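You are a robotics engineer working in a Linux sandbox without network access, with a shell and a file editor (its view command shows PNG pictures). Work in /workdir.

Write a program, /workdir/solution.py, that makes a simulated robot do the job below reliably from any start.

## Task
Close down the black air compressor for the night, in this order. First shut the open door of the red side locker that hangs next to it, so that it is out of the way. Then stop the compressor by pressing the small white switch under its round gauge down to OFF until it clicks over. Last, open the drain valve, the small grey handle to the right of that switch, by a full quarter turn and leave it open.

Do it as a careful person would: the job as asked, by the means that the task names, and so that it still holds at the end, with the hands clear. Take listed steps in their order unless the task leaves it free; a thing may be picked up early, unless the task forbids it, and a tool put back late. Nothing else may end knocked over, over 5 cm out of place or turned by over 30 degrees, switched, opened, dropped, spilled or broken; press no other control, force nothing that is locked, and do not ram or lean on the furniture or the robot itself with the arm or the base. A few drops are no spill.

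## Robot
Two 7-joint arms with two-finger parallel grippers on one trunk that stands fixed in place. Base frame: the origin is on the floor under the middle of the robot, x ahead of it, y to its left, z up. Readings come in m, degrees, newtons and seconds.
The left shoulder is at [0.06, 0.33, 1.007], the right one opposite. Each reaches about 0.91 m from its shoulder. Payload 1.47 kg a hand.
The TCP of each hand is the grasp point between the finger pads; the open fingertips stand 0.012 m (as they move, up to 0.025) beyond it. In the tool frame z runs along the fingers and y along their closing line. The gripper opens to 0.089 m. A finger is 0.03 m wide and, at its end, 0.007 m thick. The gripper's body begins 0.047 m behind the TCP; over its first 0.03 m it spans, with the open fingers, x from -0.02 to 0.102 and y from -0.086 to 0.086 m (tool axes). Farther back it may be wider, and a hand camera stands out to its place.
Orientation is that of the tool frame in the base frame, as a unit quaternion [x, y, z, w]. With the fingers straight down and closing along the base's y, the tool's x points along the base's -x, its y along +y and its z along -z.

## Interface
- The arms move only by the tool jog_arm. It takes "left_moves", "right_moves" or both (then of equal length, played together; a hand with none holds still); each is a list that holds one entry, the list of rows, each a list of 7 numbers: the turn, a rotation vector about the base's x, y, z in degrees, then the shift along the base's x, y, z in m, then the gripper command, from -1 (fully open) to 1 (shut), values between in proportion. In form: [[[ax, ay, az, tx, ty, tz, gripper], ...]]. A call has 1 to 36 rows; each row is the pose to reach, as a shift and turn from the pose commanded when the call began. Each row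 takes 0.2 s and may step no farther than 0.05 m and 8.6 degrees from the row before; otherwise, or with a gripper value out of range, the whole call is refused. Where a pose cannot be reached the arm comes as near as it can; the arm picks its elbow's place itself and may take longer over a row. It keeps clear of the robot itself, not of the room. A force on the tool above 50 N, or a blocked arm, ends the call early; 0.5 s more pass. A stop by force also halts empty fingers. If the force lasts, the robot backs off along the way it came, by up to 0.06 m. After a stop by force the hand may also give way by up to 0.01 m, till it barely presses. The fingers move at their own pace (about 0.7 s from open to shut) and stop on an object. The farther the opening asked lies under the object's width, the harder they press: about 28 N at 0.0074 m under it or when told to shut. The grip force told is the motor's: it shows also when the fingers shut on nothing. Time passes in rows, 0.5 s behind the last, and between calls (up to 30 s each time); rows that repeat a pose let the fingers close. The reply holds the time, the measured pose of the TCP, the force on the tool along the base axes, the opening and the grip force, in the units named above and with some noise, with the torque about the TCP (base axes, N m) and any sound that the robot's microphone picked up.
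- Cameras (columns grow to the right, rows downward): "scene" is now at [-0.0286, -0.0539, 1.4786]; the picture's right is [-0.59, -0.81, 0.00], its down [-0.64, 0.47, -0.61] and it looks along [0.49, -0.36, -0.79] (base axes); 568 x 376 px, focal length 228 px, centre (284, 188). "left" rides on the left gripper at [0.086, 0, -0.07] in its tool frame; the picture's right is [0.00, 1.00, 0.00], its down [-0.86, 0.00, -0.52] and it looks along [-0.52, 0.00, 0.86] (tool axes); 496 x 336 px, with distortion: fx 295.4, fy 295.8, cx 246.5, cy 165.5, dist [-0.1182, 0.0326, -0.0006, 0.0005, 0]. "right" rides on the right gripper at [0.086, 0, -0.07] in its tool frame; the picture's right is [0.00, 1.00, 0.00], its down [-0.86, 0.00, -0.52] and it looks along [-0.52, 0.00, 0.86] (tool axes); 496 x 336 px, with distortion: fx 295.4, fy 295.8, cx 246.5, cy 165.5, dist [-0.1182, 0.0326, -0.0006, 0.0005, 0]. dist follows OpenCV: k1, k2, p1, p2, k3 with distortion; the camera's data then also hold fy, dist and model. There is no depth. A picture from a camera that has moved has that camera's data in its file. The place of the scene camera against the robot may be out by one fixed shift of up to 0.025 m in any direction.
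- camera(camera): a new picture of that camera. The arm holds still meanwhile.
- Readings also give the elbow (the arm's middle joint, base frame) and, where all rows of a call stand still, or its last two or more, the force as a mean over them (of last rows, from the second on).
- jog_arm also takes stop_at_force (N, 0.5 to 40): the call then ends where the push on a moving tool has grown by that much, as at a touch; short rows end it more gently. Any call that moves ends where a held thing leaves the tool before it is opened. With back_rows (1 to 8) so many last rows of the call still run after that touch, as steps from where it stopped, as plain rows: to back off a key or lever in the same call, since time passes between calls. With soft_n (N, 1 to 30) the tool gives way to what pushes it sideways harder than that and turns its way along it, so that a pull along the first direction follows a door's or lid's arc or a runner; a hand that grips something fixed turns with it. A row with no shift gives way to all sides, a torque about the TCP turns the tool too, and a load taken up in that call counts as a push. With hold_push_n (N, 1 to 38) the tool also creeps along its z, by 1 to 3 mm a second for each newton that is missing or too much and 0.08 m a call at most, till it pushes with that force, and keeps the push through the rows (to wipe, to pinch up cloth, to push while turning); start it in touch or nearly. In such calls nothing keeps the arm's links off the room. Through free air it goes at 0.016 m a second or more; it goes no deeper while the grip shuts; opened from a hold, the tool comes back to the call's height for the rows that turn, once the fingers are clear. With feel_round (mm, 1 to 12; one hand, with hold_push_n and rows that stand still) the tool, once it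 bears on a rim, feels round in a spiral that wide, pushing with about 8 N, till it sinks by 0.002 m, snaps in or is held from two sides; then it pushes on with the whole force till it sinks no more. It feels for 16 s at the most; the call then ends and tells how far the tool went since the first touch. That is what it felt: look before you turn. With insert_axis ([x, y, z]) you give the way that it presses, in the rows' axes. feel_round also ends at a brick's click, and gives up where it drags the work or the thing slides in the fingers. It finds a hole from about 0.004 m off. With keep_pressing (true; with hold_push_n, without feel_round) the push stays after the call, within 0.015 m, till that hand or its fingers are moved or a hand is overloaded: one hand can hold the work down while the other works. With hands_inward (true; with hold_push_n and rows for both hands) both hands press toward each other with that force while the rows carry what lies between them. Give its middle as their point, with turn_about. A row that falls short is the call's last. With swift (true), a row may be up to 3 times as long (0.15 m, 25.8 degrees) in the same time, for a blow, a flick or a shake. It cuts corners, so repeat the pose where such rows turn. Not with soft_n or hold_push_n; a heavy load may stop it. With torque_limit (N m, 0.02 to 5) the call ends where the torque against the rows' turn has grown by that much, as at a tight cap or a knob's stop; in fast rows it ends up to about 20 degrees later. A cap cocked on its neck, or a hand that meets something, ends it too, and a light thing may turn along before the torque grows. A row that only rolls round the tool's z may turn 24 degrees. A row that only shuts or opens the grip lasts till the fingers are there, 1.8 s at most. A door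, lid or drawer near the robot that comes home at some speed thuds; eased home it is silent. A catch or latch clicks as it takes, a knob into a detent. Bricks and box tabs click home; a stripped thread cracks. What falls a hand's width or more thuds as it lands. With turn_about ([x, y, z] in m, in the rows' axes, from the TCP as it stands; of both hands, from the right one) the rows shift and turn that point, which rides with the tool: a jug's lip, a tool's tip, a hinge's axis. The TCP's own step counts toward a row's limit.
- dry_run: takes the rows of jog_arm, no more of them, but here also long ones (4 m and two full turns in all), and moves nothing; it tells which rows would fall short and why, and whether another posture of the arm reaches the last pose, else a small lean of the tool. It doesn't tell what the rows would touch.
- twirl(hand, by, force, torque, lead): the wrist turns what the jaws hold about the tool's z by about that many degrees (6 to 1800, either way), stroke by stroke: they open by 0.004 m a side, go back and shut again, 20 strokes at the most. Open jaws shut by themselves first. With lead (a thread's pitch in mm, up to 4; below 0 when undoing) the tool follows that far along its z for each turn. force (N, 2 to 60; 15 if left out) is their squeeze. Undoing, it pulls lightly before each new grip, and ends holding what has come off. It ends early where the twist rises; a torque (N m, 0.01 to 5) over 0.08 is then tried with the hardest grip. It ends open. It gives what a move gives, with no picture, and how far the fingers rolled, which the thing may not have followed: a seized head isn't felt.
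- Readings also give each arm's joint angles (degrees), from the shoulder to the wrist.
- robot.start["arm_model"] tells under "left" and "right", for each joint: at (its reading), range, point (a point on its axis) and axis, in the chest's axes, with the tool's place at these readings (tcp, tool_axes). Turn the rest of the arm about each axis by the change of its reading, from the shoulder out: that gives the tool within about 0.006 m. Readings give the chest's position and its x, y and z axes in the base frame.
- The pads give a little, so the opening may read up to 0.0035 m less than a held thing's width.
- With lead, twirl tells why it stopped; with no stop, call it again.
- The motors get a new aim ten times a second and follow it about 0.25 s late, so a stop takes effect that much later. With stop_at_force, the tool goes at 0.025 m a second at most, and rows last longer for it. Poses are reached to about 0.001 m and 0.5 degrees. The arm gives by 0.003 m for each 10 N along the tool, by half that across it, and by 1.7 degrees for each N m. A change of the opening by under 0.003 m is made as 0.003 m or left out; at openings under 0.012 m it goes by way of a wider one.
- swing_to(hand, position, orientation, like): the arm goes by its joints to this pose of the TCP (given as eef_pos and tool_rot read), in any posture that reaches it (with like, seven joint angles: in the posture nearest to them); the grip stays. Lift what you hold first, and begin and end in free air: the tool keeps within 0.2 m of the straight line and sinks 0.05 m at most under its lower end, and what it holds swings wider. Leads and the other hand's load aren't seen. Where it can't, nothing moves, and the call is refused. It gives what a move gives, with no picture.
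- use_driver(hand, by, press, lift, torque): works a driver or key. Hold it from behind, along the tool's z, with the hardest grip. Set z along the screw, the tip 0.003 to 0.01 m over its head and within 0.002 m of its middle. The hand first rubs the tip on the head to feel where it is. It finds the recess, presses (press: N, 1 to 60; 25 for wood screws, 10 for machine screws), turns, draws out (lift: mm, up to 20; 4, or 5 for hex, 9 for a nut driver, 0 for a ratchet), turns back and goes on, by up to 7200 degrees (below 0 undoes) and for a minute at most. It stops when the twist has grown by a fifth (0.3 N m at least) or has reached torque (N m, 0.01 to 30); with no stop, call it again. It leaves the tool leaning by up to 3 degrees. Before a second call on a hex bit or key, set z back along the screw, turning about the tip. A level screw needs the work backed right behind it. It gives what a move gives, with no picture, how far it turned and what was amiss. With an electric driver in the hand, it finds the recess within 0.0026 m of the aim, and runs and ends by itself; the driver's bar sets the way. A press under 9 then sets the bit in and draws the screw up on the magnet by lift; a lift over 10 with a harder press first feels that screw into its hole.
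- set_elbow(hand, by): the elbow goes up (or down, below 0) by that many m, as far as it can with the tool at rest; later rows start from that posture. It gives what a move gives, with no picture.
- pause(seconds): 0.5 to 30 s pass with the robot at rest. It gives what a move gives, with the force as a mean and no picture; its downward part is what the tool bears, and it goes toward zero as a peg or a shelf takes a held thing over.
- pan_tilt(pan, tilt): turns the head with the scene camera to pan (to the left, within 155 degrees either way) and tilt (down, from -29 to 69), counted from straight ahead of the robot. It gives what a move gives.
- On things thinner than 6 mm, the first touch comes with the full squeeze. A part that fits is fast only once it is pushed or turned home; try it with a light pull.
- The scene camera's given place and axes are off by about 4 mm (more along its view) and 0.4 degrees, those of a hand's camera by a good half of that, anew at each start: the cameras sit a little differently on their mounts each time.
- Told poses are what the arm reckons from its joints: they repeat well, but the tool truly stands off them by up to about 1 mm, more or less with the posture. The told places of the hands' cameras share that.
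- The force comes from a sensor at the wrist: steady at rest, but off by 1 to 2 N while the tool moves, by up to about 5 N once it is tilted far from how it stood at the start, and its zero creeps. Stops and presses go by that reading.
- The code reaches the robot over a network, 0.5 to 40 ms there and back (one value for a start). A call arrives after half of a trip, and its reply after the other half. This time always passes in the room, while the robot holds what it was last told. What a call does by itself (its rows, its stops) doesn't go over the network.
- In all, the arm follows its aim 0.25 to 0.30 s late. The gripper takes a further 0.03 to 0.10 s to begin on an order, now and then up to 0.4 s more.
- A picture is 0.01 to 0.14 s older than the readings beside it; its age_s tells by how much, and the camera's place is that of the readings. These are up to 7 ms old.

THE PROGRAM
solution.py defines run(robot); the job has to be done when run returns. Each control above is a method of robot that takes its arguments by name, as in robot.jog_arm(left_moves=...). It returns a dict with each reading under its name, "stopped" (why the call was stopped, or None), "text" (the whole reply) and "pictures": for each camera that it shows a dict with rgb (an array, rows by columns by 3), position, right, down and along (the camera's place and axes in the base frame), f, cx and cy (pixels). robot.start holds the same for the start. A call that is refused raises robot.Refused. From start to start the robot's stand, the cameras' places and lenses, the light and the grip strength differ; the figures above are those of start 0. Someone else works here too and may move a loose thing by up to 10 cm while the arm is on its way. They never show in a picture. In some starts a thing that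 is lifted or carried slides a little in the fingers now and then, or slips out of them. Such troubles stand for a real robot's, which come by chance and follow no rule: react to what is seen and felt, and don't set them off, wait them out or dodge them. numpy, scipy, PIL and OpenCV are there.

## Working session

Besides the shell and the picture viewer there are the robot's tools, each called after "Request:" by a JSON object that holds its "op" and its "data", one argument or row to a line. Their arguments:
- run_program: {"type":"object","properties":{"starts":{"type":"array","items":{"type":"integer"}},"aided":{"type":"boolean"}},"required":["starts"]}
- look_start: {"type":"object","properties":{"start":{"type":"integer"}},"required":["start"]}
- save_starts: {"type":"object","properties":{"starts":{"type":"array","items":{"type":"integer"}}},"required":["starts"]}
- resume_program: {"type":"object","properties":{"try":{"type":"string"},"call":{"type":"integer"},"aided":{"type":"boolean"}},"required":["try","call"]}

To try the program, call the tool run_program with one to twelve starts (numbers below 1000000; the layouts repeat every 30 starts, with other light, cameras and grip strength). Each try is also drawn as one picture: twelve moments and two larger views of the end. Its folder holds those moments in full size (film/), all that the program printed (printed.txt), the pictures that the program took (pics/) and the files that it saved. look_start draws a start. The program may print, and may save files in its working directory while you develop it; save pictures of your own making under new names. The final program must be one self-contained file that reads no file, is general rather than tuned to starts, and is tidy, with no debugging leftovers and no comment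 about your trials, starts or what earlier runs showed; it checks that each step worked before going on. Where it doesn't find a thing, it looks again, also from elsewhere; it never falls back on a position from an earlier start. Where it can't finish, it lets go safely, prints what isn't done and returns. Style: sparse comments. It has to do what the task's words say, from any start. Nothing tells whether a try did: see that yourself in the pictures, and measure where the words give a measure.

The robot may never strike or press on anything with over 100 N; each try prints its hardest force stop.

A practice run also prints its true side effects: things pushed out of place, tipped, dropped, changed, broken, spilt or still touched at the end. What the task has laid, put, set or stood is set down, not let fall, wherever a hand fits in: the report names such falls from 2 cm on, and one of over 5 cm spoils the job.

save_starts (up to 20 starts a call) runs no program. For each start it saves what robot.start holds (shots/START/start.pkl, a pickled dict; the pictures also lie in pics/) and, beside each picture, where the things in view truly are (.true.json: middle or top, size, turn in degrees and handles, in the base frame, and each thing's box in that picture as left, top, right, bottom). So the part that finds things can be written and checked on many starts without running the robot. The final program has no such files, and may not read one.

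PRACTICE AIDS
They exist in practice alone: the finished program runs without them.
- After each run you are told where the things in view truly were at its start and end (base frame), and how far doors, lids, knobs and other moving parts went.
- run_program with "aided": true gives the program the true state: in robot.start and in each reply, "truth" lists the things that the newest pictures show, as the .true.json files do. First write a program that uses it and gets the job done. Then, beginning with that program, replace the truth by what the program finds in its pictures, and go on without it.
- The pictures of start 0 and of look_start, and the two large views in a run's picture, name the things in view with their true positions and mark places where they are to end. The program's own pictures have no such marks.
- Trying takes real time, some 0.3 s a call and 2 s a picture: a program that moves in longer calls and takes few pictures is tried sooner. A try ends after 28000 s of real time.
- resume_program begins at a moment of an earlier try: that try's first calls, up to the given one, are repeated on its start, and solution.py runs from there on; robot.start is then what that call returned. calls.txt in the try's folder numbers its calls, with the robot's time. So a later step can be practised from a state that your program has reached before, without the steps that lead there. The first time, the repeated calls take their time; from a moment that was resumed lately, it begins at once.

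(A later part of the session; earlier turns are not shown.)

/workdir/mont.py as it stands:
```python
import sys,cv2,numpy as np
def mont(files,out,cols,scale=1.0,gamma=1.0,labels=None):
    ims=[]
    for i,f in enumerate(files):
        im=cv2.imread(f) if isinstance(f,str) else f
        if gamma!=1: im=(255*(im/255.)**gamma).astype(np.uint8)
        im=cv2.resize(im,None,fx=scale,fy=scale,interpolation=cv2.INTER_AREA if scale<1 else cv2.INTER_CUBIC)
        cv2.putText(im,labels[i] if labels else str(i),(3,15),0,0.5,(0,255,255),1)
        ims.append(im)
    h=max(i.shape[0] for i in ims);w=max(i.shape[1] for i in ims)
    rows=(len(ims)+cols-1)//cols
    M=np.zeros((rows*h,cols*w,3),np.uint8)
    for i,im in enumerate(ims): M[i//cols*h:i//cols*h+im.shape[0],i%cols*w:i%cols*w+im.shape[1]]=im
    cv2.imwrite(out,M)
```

View /tmp/m0.png

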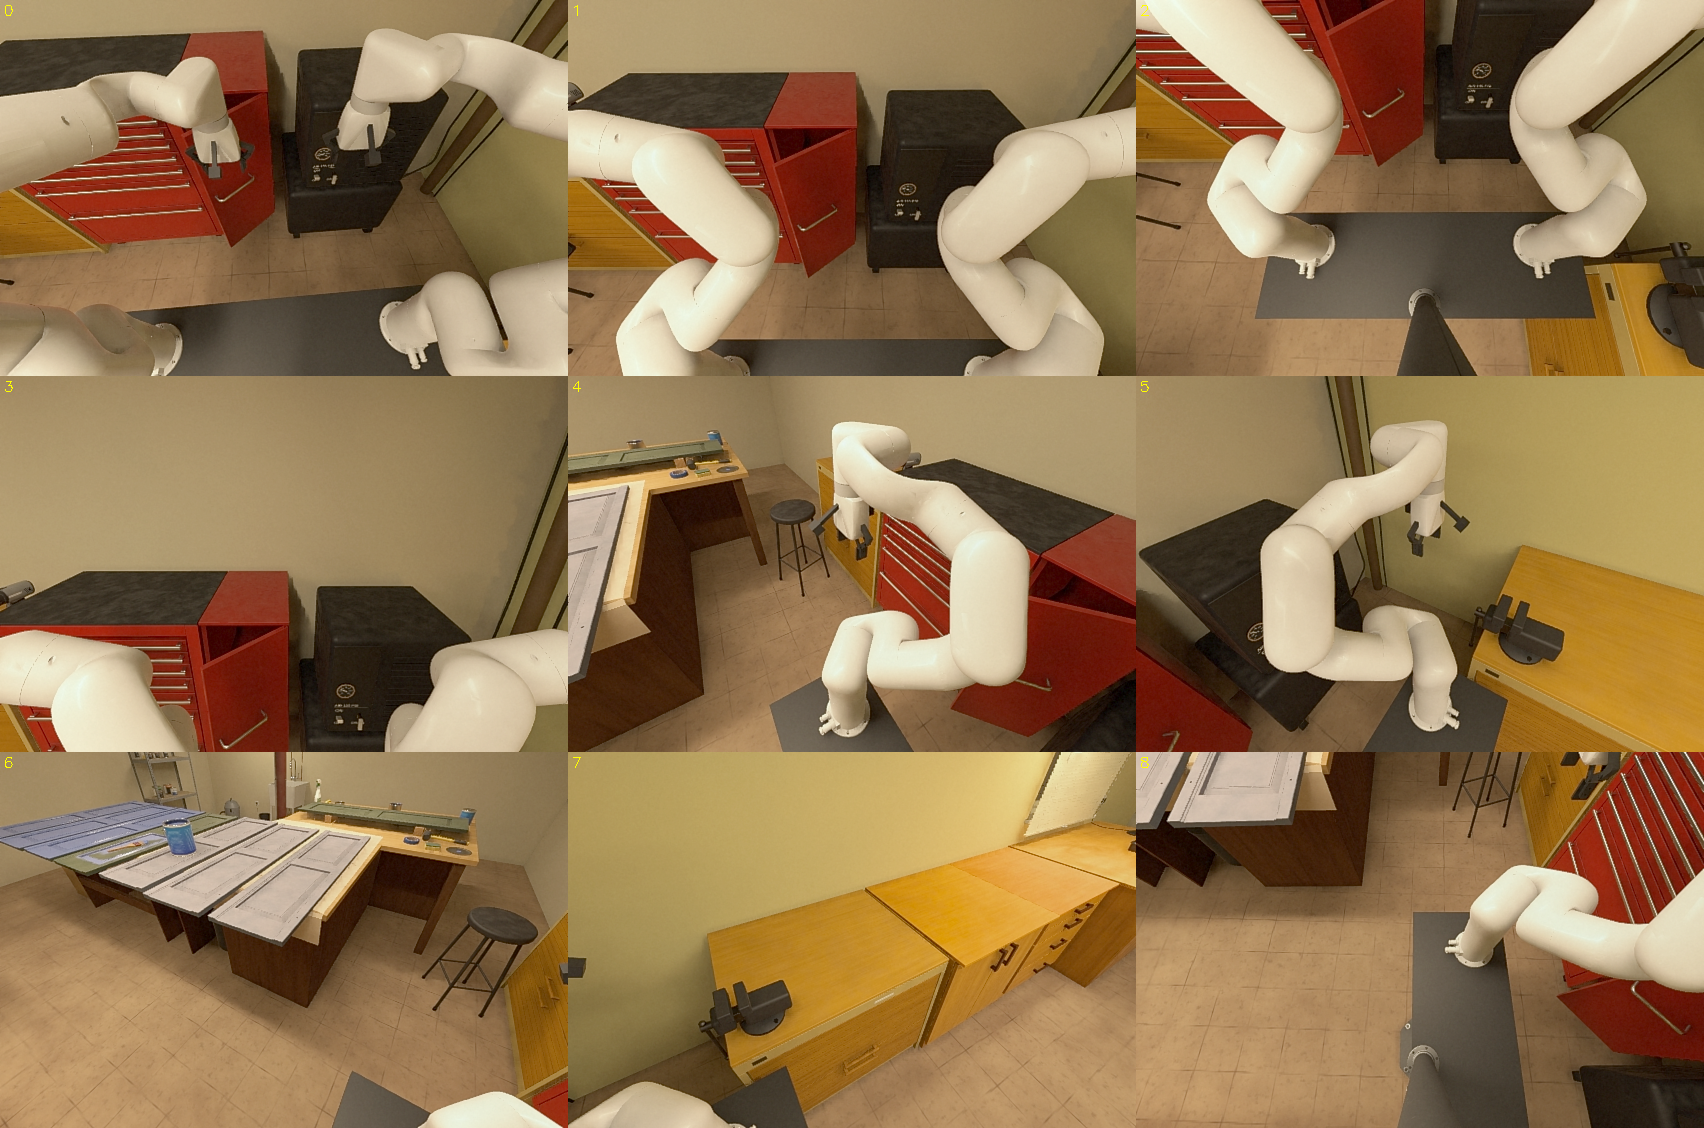

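View /workdir/runs/004_start1/film.png

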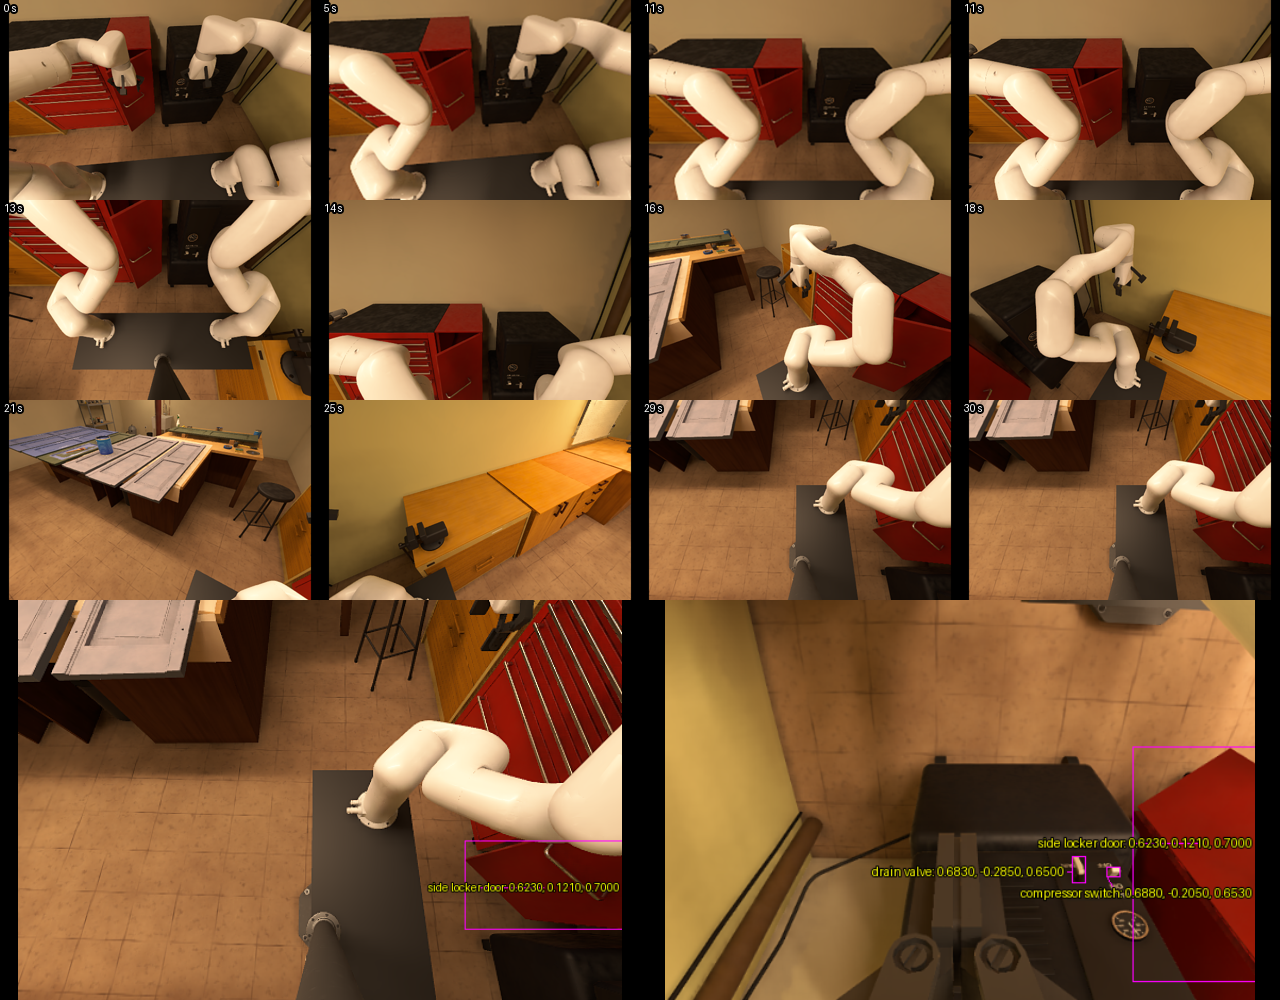

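```bash
cd /workdir; cat > lib.py <<'E'
import pickle,json,numpy as np,cv2
from scipy.spatial.transform import Rotation as Rot
def load(s): return pickle.load(open(f'/workdir/shots/{s}/start.pkl','rb'))
def truth(s):
    T={}
    for c in ['scene','left','right']:
        for t in json.load(open(f'/workdir/shots/{s}/pics/000_{c}.true.json'))['things']: T.setdefault(t['name'],t)
    return T
def stand(s):
    # frame L: origin under door pivot, x into furniture, y left
    T=truth(s); a=T['compressor switch']['axis']
    yaw=np.radians(45*round(np.degrees(np.arctan2(-a[0],a[1]))/45))
    p=np.array(T['side locker door']['pivot']); p[2]=0
    return Rot.from_euler('z',yaw).as_matrix(),p
def loadpic(path):
    c=json.load(open(path[:-4]+'.json')); c={k:(np.array(v) if isinstance(v,list) else v) for k,v in c.items()}
    c['rgb']=cv2.imread(path)[:,:,::-1].copy(); return c
def K(c): return np.array([[c['f'],0,c['cx']],[0,c.get('fy',c['f']),c['cy']],[0,0,1.]])
def axes(c): return np.array([c['right'],c['down'],c['along']])
def proj(c,P):
    q=(np.atleast_2d(P)-c['position'])@axes(c).T
    z=q[:,2]; x=q[:,0]/z; y=q[:,1]/z
    if 'dist' in c:
        k1,k2,p1,p2,k3=c['dist']; r=x*x+y*y; g=1+k1*r+k2*r*r+k3*r**3
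        x,y=x*g+2*p1*x*y+p2*(r+2*x*x), y*g+p1*(r+2*y*y)+2*p2*x*y
    return np.c_[c['f']*x+c['cx'],c.get('fy',c['f'])*y+c['cy']],z
def ray(c,uv):
    n=cv2.undistortPoints(np.array(uv,float).reshape(-1,1,2),K(c),np.array(c.get('dist',np.zeros(5)),float)).reshape(-1,2)
    d=np.c_[n,np.ones(len(n))]@axes(c); return d/np.linalg.norm(d,axis=1,keepdims=True)
def box_edges(lo,hi):
    V=np.array([[x,y,z] for x in (lo[0],hi[0]) for y in (lo[1],hi[1]) for z in (lo[2],hi[2])])
    return [(V[i],V[j]) for i in range(8) for j in range(i) if bin(i^j).count('1')==1]
def draw(c,edges,R=np.eye(3),p=np.zeros(3),sc=3,gamma=0.6,col=(0,255,0)):
    im=(255*(c['rgb'][:,:,::-1]/255.)**gamma).astype(np.uint8)
    im=cv2.resize(im,None,fx=sc,fy=sc,interpolation=cv2.INTER_CUBIC)
    for a,b in edges:
        P=np.linspace(a,b,60)@R.T+p
        uv,z=proj(c,P); q=(P-c['position'])@axes(c).T
        ok=(z>0.03)&(np.hypot(q[:,0],q[:,1])<1.6*z)
        uv=(uv+0.5)*sc-0.5
        for i in range(59):
            if ok[i] and ok[i+1]: cv2.line(im,tuple(np.round(uv[i]).astype(int)),tuple(np.round(uv[i+1]).astype(int)),col,1)
    return im
E
cat > ov.py <<'E'
from lib import *
from mont import mont
def model(ang=40):
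    E=[]
    E+=box_edges([0.0,-0.01,0.33],[0.46,0.32,1.075])
    E+=box_edges([0.0,0.32,0.1],[0.46,1.4,1.075])
    E+=box_edges([-0.012,-0.62,0.6],[0.46,-0.14,1.05])
    E+=box_edges([-0.05,-0.66,0.05],[0.46,-0.1,0.55])
    u=np.array([-np.sin(np.radians(ang)),np.cos(np.radians(ang)),0])*0.3
    a=np.array([0,0,0.334]);b=np.array([0,0,1.066])
    E+=[(a,b),(a,a+u),(b,b+u),(a+u,b+u)]
    return E
if __name__=='__main__':
    R,p=stand(1)
    ims=[draw(loadpic('runs/004_start1/pics/006_scene.png'),model(),R,p,2)]
    for s,c in [(1,'right'),(1,'left'),(3,'left'),(3,'right'),(9,'right')]:
        ims.append(draw(load(s)['pictures'][c],model(),*stand(s),sc=2))
    mont(ims,'/tmp/m0.png',2)
E
python3 ov.py
```

```text
(no output)
```

View /tmp/m0.png

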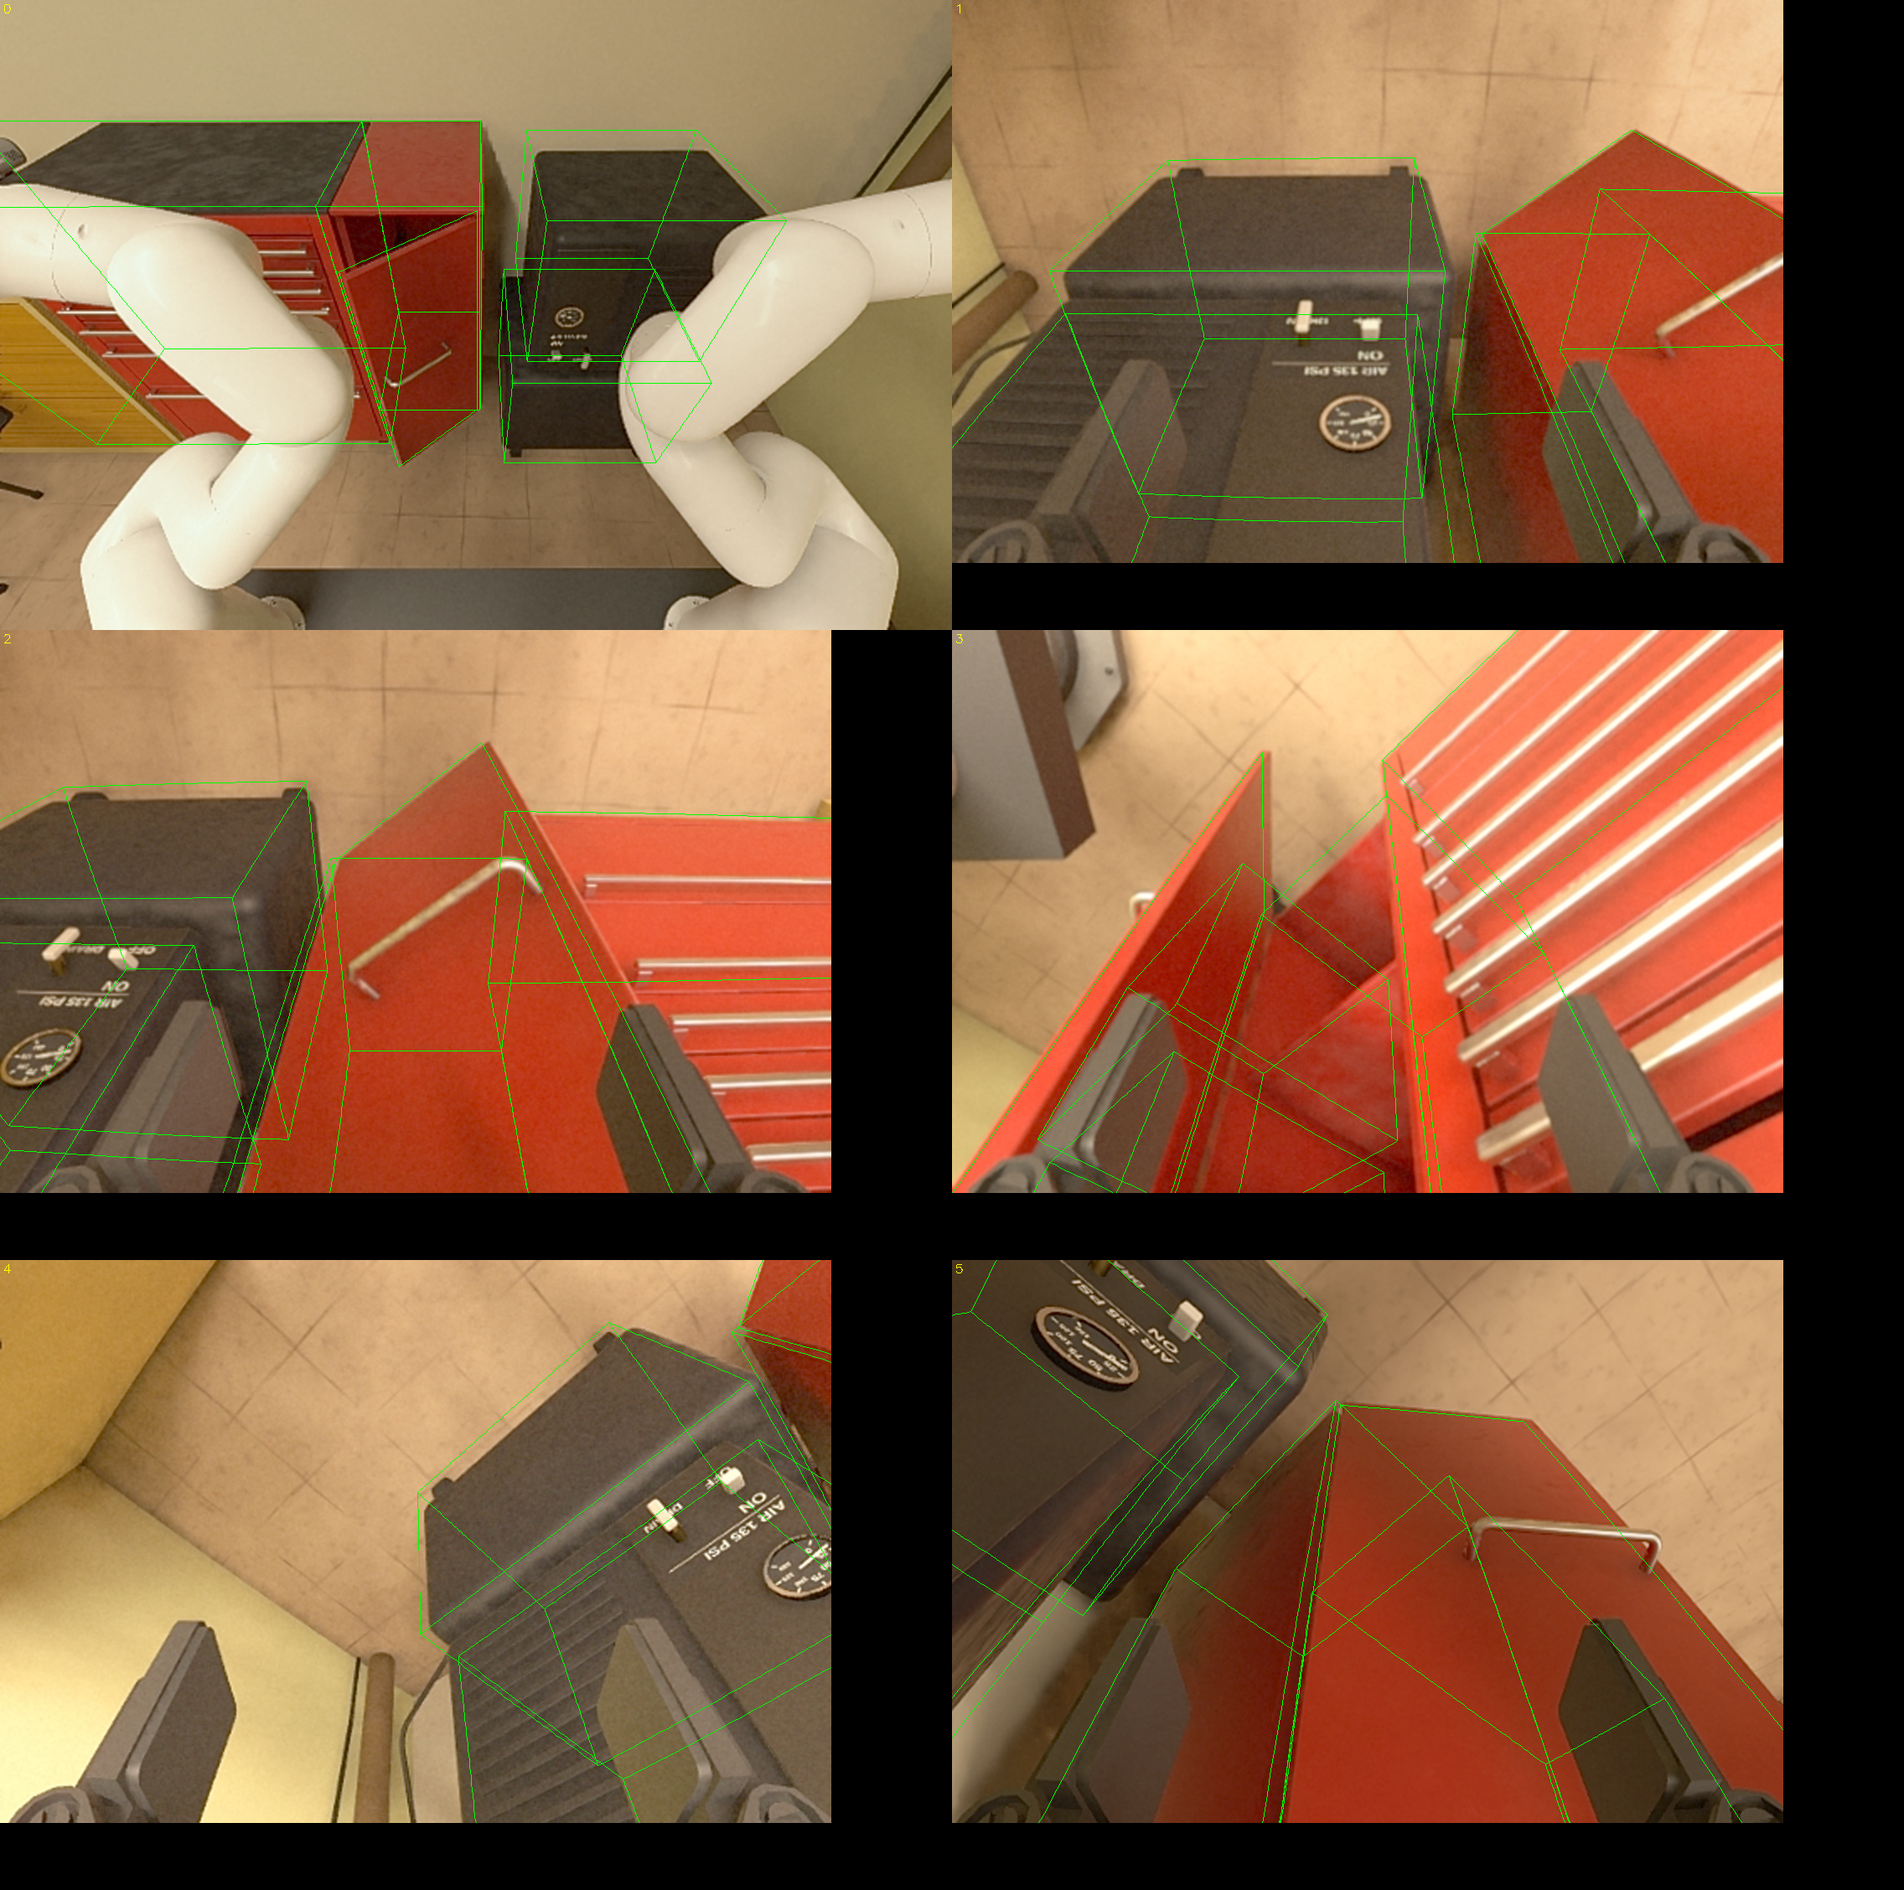

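```bash
cd /workdir; cat > t1.py <<'E'
from lib import *
from mont import mont
from ov import model
c=loadpic('runs/004_start1/pics/008_scene.png')
def onz(c,uv,z):
    d=ray(c,uv); return c['position']+d*((z-c['position'][2])/d[:,2])[:,None]
print(c['position'])
print(onz(c,[(120,318),(459,318),(150,212),(420,212),(176,243),(398,243),(285,301)],0.74).round(3))
c=loadpic('runs/004_start1/pics/014_scene.png')
print(onz(c,[(343,235),(336,290),(386,170),(390,285),(400,250)],0.9).round(3))
print(onz(c,[(343,235),(336,290),(386,170),(390,285),(400,250)],0.95).round(3))
print(onz(c,[(250,215),(330,255)],0.0).round(3))
c=loadpic('runs/004_start1/pics/018_scene.png')
print(onz(c,[(141,181),(163,315),(298,137),(380,205)],0.9).round(3))
c=loadpic('runs/004_start1/pics/016_scene.png')
print(onz(c,[(210,168),(280,193),(372,90),(476,107)],0.9).round(3))
R,p=stand(3)
c=load(3)['pictures']['right']
print(((onz(c,[(52,121),(120,0),(222,235)],0.0)-p)@R).round(3))
print(stand(1),stand(0),stand(3))
import pprint
for s in (1,3):
  m=load(s)['arm_model']['left']; print(m['at'],m['axis'],m['point'])
ims=[draw(loadpic(f'runs/004_start1/pics/{n}_scene.png'),model()+box_edges([-1.7,-1.3,0],[-0.6,-0.45,0.9])+box_edges([-0.716-0.08,-0.46,0.7],[-0.716+0.18,0.46,0.74]),*stand(1),2) for n in ('008','010','012','014')]
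mont(ims,'/tmp/m0.png',2,0.8)
E
python3 t1.py
```

```text
[-3.6600e-02 -1.0000e-04  1.4558e+00]
[[-0.124  0.431  0.74 ]
 [-0.125 -0.46   0.74 ]
 [ 0.164  0.41   0.74 ]
 [ 0.163 -0.417  0.74 ]
 [ 0.07   0.315  0.74 ]
 [ 0.069 -0.333  0.74 ]
 [-0.084 -0.003  0.74 ]]
[[ 0.035 -0.605  0.9  ]
 [-0.011 -0.425  0.9  ]
 [-0.005 -1.032  0.9  ]
 [-0.128 -0.508  0.9  ]
 [-0.131 -0.636  0.9  ]]
[[ 0.028 -0.562  0.95 ]
 [-0.014 -0.397  0.95 ]
 [-0.009 -0.953  0.95 ]
 [-0.121 -0.474  0.95 ]
 [-0.124 -0.591  0.95 ]]
[[ 0.921 -1.186  0.   ]
 [ 0.18  -1.153  0.   ]]
[[-0.036 -1.033  0.9  ]
 [-0.027 -0.447  0.9  ]
 [-0.776 -1.029  0.9  ]
 [-0.76  -0.459  0.9  ]]
[[-0.852  0.667  0.9  ]
 [-0.509  0.677  0.9  ]
 [-0.509  2.025  0.9  ]
 [ 0.155  2.027  0.9  ]]
[[-0.694 -1.213  0.   ]
 [-0.733 -0.615  0.   ]
 [ 0.267 -1.171  0.   ]]
(array([[1., 0., 0.],
       [0., 1., 0.],
       [0., 0., 1.]]), array([ 0.716, -0.002,  0.   ])) (array([[ 0.70710678,  0.70710678,  0.        ],
       [-0.70710678,  0.70710678, -0.        ],
       [-0.        ,  0.        ,  1.        ]]), array([ 0.54 , -0.472,  0.   ])) (array([[ 0.70710678, -0.70710678,  0.        ],
       [ 0.70710678,  0.70710678,  0.        ],
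       [ 0.        ,  0.        ,  1.        ]]), array([0.472, 0.54 , 0.   ]))
[40.56, -8.21, -12.0, 118.13, -1.75, 69.98, -150.68] [[0.0, 0.0, -1.0], [0.6502, 0.7598, 0.0], [0.1086, -0.0929, -0.9897], [0.4797, 0.877, -0.0297], [-0.819, 0.4596, 0.3435], [0.4891, 0.8722, -0.001], [0.0015, 0.0003, 1.0]] [[0.06, 0.33, 0.0], [0.06, 0.33, 0.0], [0.0282, 0.3572, 0.29], [0.0739, 0.3325, 0.2973], [0.3788, 0.1642, 0.2524], [0.3788, 0.1642, 0.2524], [0.445, 0.127, 0.1554]]
[-82.3, -15.37, -5.62, 118.14, -1.53, 77.25, 92.6] [[0.0, 0.0, -1.0], [-0.991, 0.1341, 0.0], [0.0355, 0.2627, -0.9642], [-0.9989, 0.0398, -0.026], [-0.0446, -0.974, 0.2221], [-0.999, 0.0457, 0.0001], [0.0001, 0.0014, 1.0]] [[0.06, 0.33, 0.0], [0.06, 0.33, 0.0], [0.0496, 0.253, 0.2825], [0.0512, 0.3036, 0.2964], [0.0652, 0.6545, 0.2958], [0.0652, 0.6545, 0.2958], [0.0687, 0.7303, 0.1987]]
```

View /tmp/m0.png

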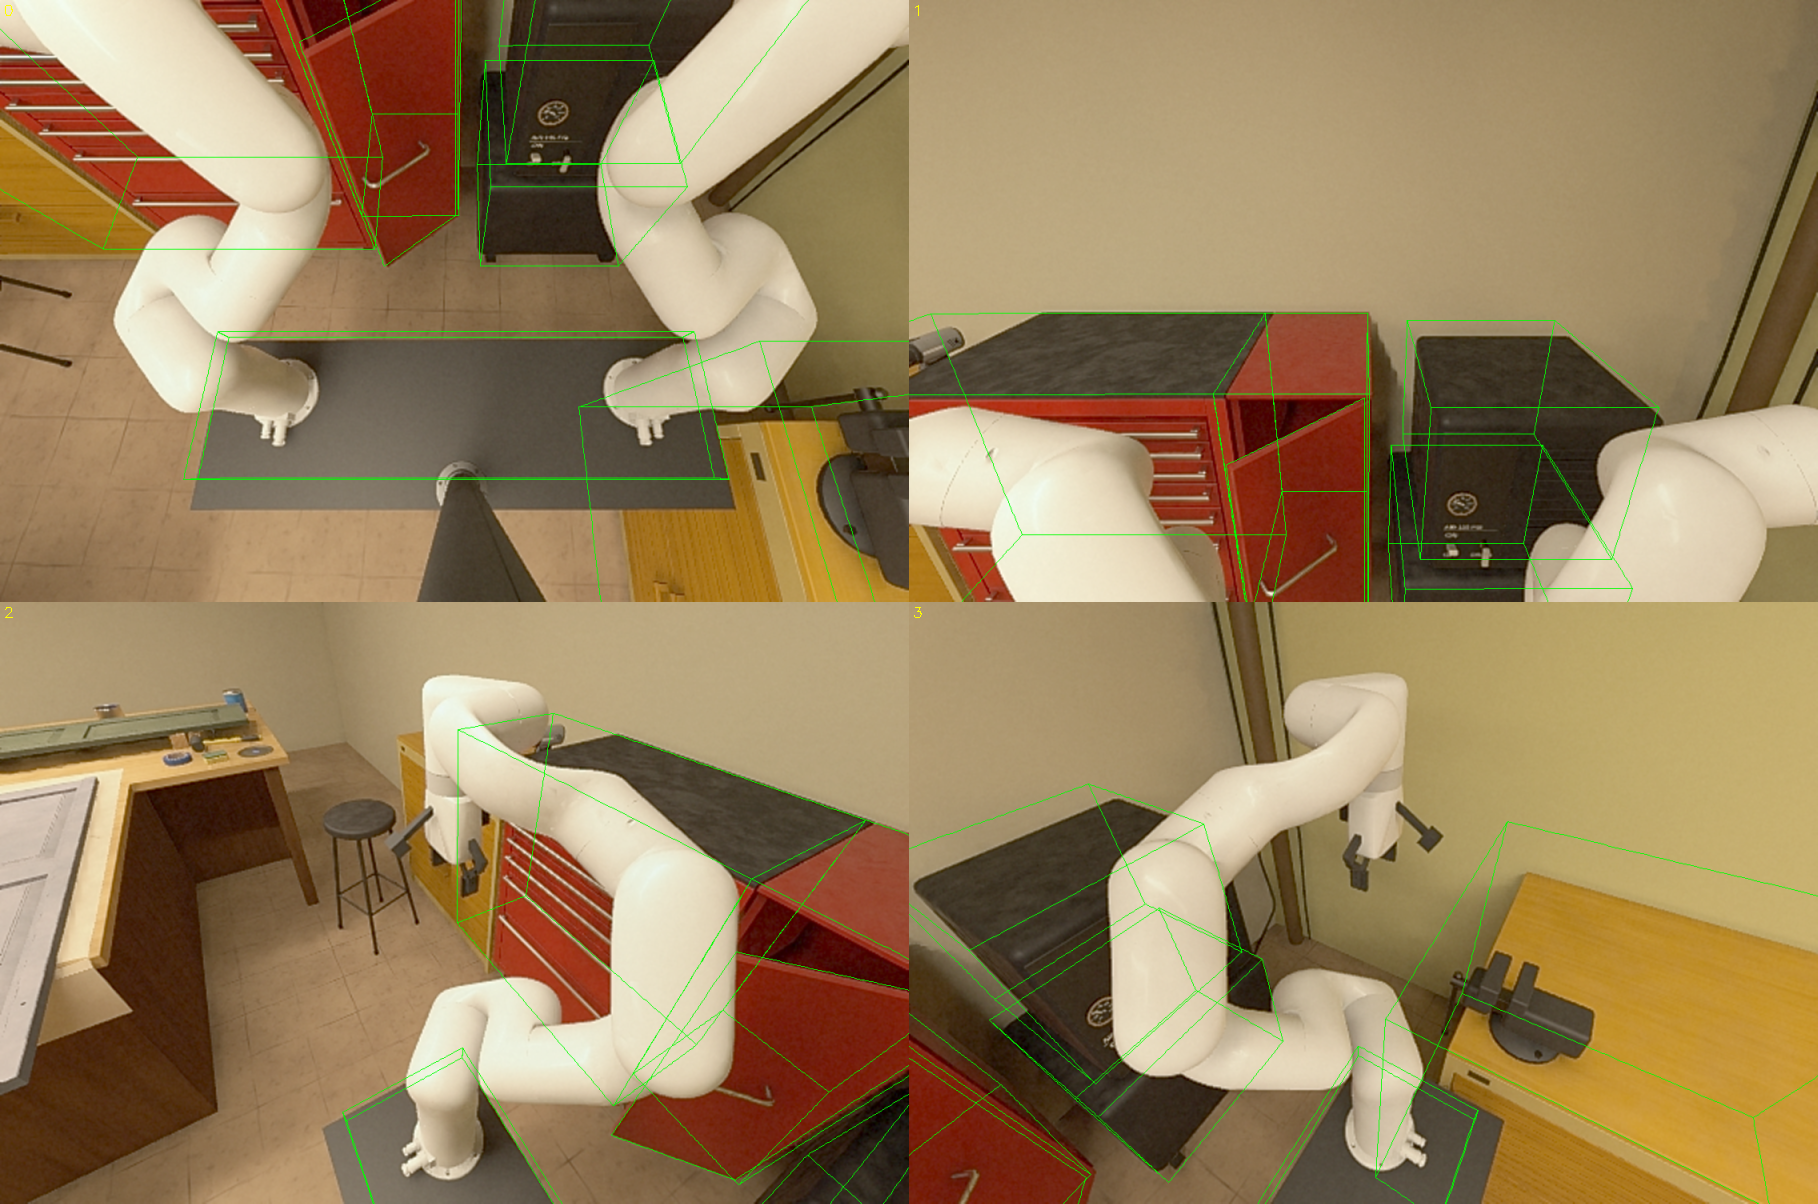

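```bash
cd /workdir; cat > t2.py <<'E'
from lib import *
from mont import mont
def fk_pts(m,q,chest):
    R=np.eye(3);t=np.zeros(3);out=[]
    for a,p,d in zip(m['axis'],m['point'],np.radians(np.array(q)-m['at'])):
        a=np.array(a)/np.linalg.norm(a);p=np.array(p)+chest
        r=Rot.from_rotvec(a*d).as_matrix()
        out.append((R@p+t,R@a))
        t=t+R@(p-r@p);R=R@r
    return out,R@(np.array(m['tcp'])+chest)+t,R@np.array(m['tool_axes']).T
d=load(1)
ims=[]
for n,ql,qr in [('012',[-134.4,-58.8,32.9,117.0,30.6,113.8,77.7],[-135.5,-59.2,33.0,116.8,30.9,114.4,76.5]),('014',[-134.4,-58.8,32.9,117.0,30.6,113.8,77.7],[-135.5,-59.2,33.0,116.8,30.9,114.4,76.5]),('000',d['left_joint angles'],d['right_joint angles']),(3,0,0),(0,0,0),(15,0,0)]:
    if isinstance(n,str): c=loadpic(f'runs/004_start1/pics/{n}_scene.png');dd=d
    else: dd=load(n);c=dd['pictures']['scene'];ql,qr=dd['left_joint angles'],dd['right_joint angles']
    E=[];E2=[]
    for h,q in (('left',ql),('right',qr)):
        J,p,R=fk_pts(dd['arm_model'][h],q,np.array(dd['chest position'])); print(h,p.round(4),R.round(2).tolist())
        P=[j[0] for j in J]+[p]
        E+=list(zip(P[:-1],P[1:]))
        for k in (1,3,5): E+=[(J[k][0],J[k][0]+0.1*J[k][1])]
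    ims.append(draw(c,E,sc=2,gamma=1,col=(255,0,0)))
mont(ims,'/tmp/m0.png',2,0.85)
for h in ('left','right'):
    J,p,R=fk_pts(d['arm_model'][h],[0]*7,np.array(d['chest position']))
    print(h,[(a.round(3).tolist(),b.round(2).tolist()) for a,b in J],p,R.round(2))
E
python3 t2.py
```

```text
left [0.2004 0.5496 1.1496] [[-1.0, -0.0, 0.0], [-0.0, 1.0, 0.0], [-0.0, 0.0, -1.0]]
right [ 0.1999 -0.5499  1.1497] [[-1.0, -0.0, 0.0], [-0.0, 1.0, 0.0], [-0.0, 0.0, -1.0]]
left [0.2004 0.5496 1.1496] [[-1.0, -0.0, 0.0], [-0.0, 1.0, 0.0], [-0.0, 0.0, -1.0]]
right [ 0.1999 -0.5499  1.1497] [[-1.0, -0.0, 0.0], [-0.0, 1.0, 0.0], [-0.0, 0.0, -1.0]]
left [0.4449 0.1267 1.0128] [[-1.0, 0.0, -0.0], [0.0, 1.0, 0.0], [0.0, 0.0, -1.0]]
right [ 0.413  -0.2102  1.0606] [[-1.0, 0.0, 0.0], [0.0, 1.0, -0.0], [-0.0, -0.0, -1.0]]
left [0.0689 0.7303 1.0565] [[-1.0, 0.0, 0.0], [0.0, 1.0, 0.0], [-0.0, 0.0, -1.0]]
right [0.4623 0.0246 1.0592] [[-1.0, -0.0, -0.0], [-0.0, 1.0, -0.0], [0.0, -0.0, -1.0]]
left [ 0.4599 -0.0516  0.9904] [[-1.0, -0.0, -0.0], [-0.0, 1.0, -0.0], [0.0, -0.0, -1.0]]
right [ 0.3056 -0.4189  1.0528] [[-1.0, -0.0, 0.0], [-0.0, 1.0, -0.0], [-0.0, -0.0, -1.0]]
left [0.0683 0.7304 1.0361] [[-1.0, -0.0, 0.0], [-0.0, 1.0, -0.0], [-0.0, -0.0, -1.0]]
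right [0.4586 0.0658 1.0177] [[-1.0, -0.0, 0.0], [-0.0, 1.0, -0.0], [-0.0, -0.0, -1.0]]
left [([0.06, 0.33, 1.007], [0.0, 0.0, -1.0]), ([0.06, 0.33, 1.007], [-0.0, 1.0, 0.0]), ([0.06, 0.33, 1.3], [0.0, 0.0, -1.0]), ([0.113, 0.33, 1.3], [-0.0, 1.0, 0.0]), ([0.035, 0.33, 1.643], [-0.0, 0.0, -1.0]), ([0.035, 0.33, 1.643], [-0.0, 1.0, 0.0]), ([-0.041, 0.33, 1.739], [0.0, 0.0, -1.0])] [-0.04095528  0.32999061  1.88928093] [[-1.  0. -0.]
 [-0. -1. -0.]
 [-0. -0.  1.]]
right [([0.06, -0.33, 1.007], [0.0, 0.0, 1.0]), ([0.06, -0.33, 1.007], [-0.0, 1.0, 0.0]), ([0.06, -0.33, 1.3], [0.0, -0.0, 1.0]), ([0.113, -0.33, 1.3], [-0.0, 1.0, 0.0]), ([0.035, -0.33, 1.643], [0.0, -0.0, 1.0]), ([0.035, -0.33, 1.643], [-0.0, 1.0, 0.0]), ([-0.041, -0.33, 1.74], [0.0, -0.0, 1.0])] [-0.04069111 -0.33005441  1.88946582] [[-1.  0.  0.]
 [-0. -1. -0.]
 [ 0. -0.  1.]]
```

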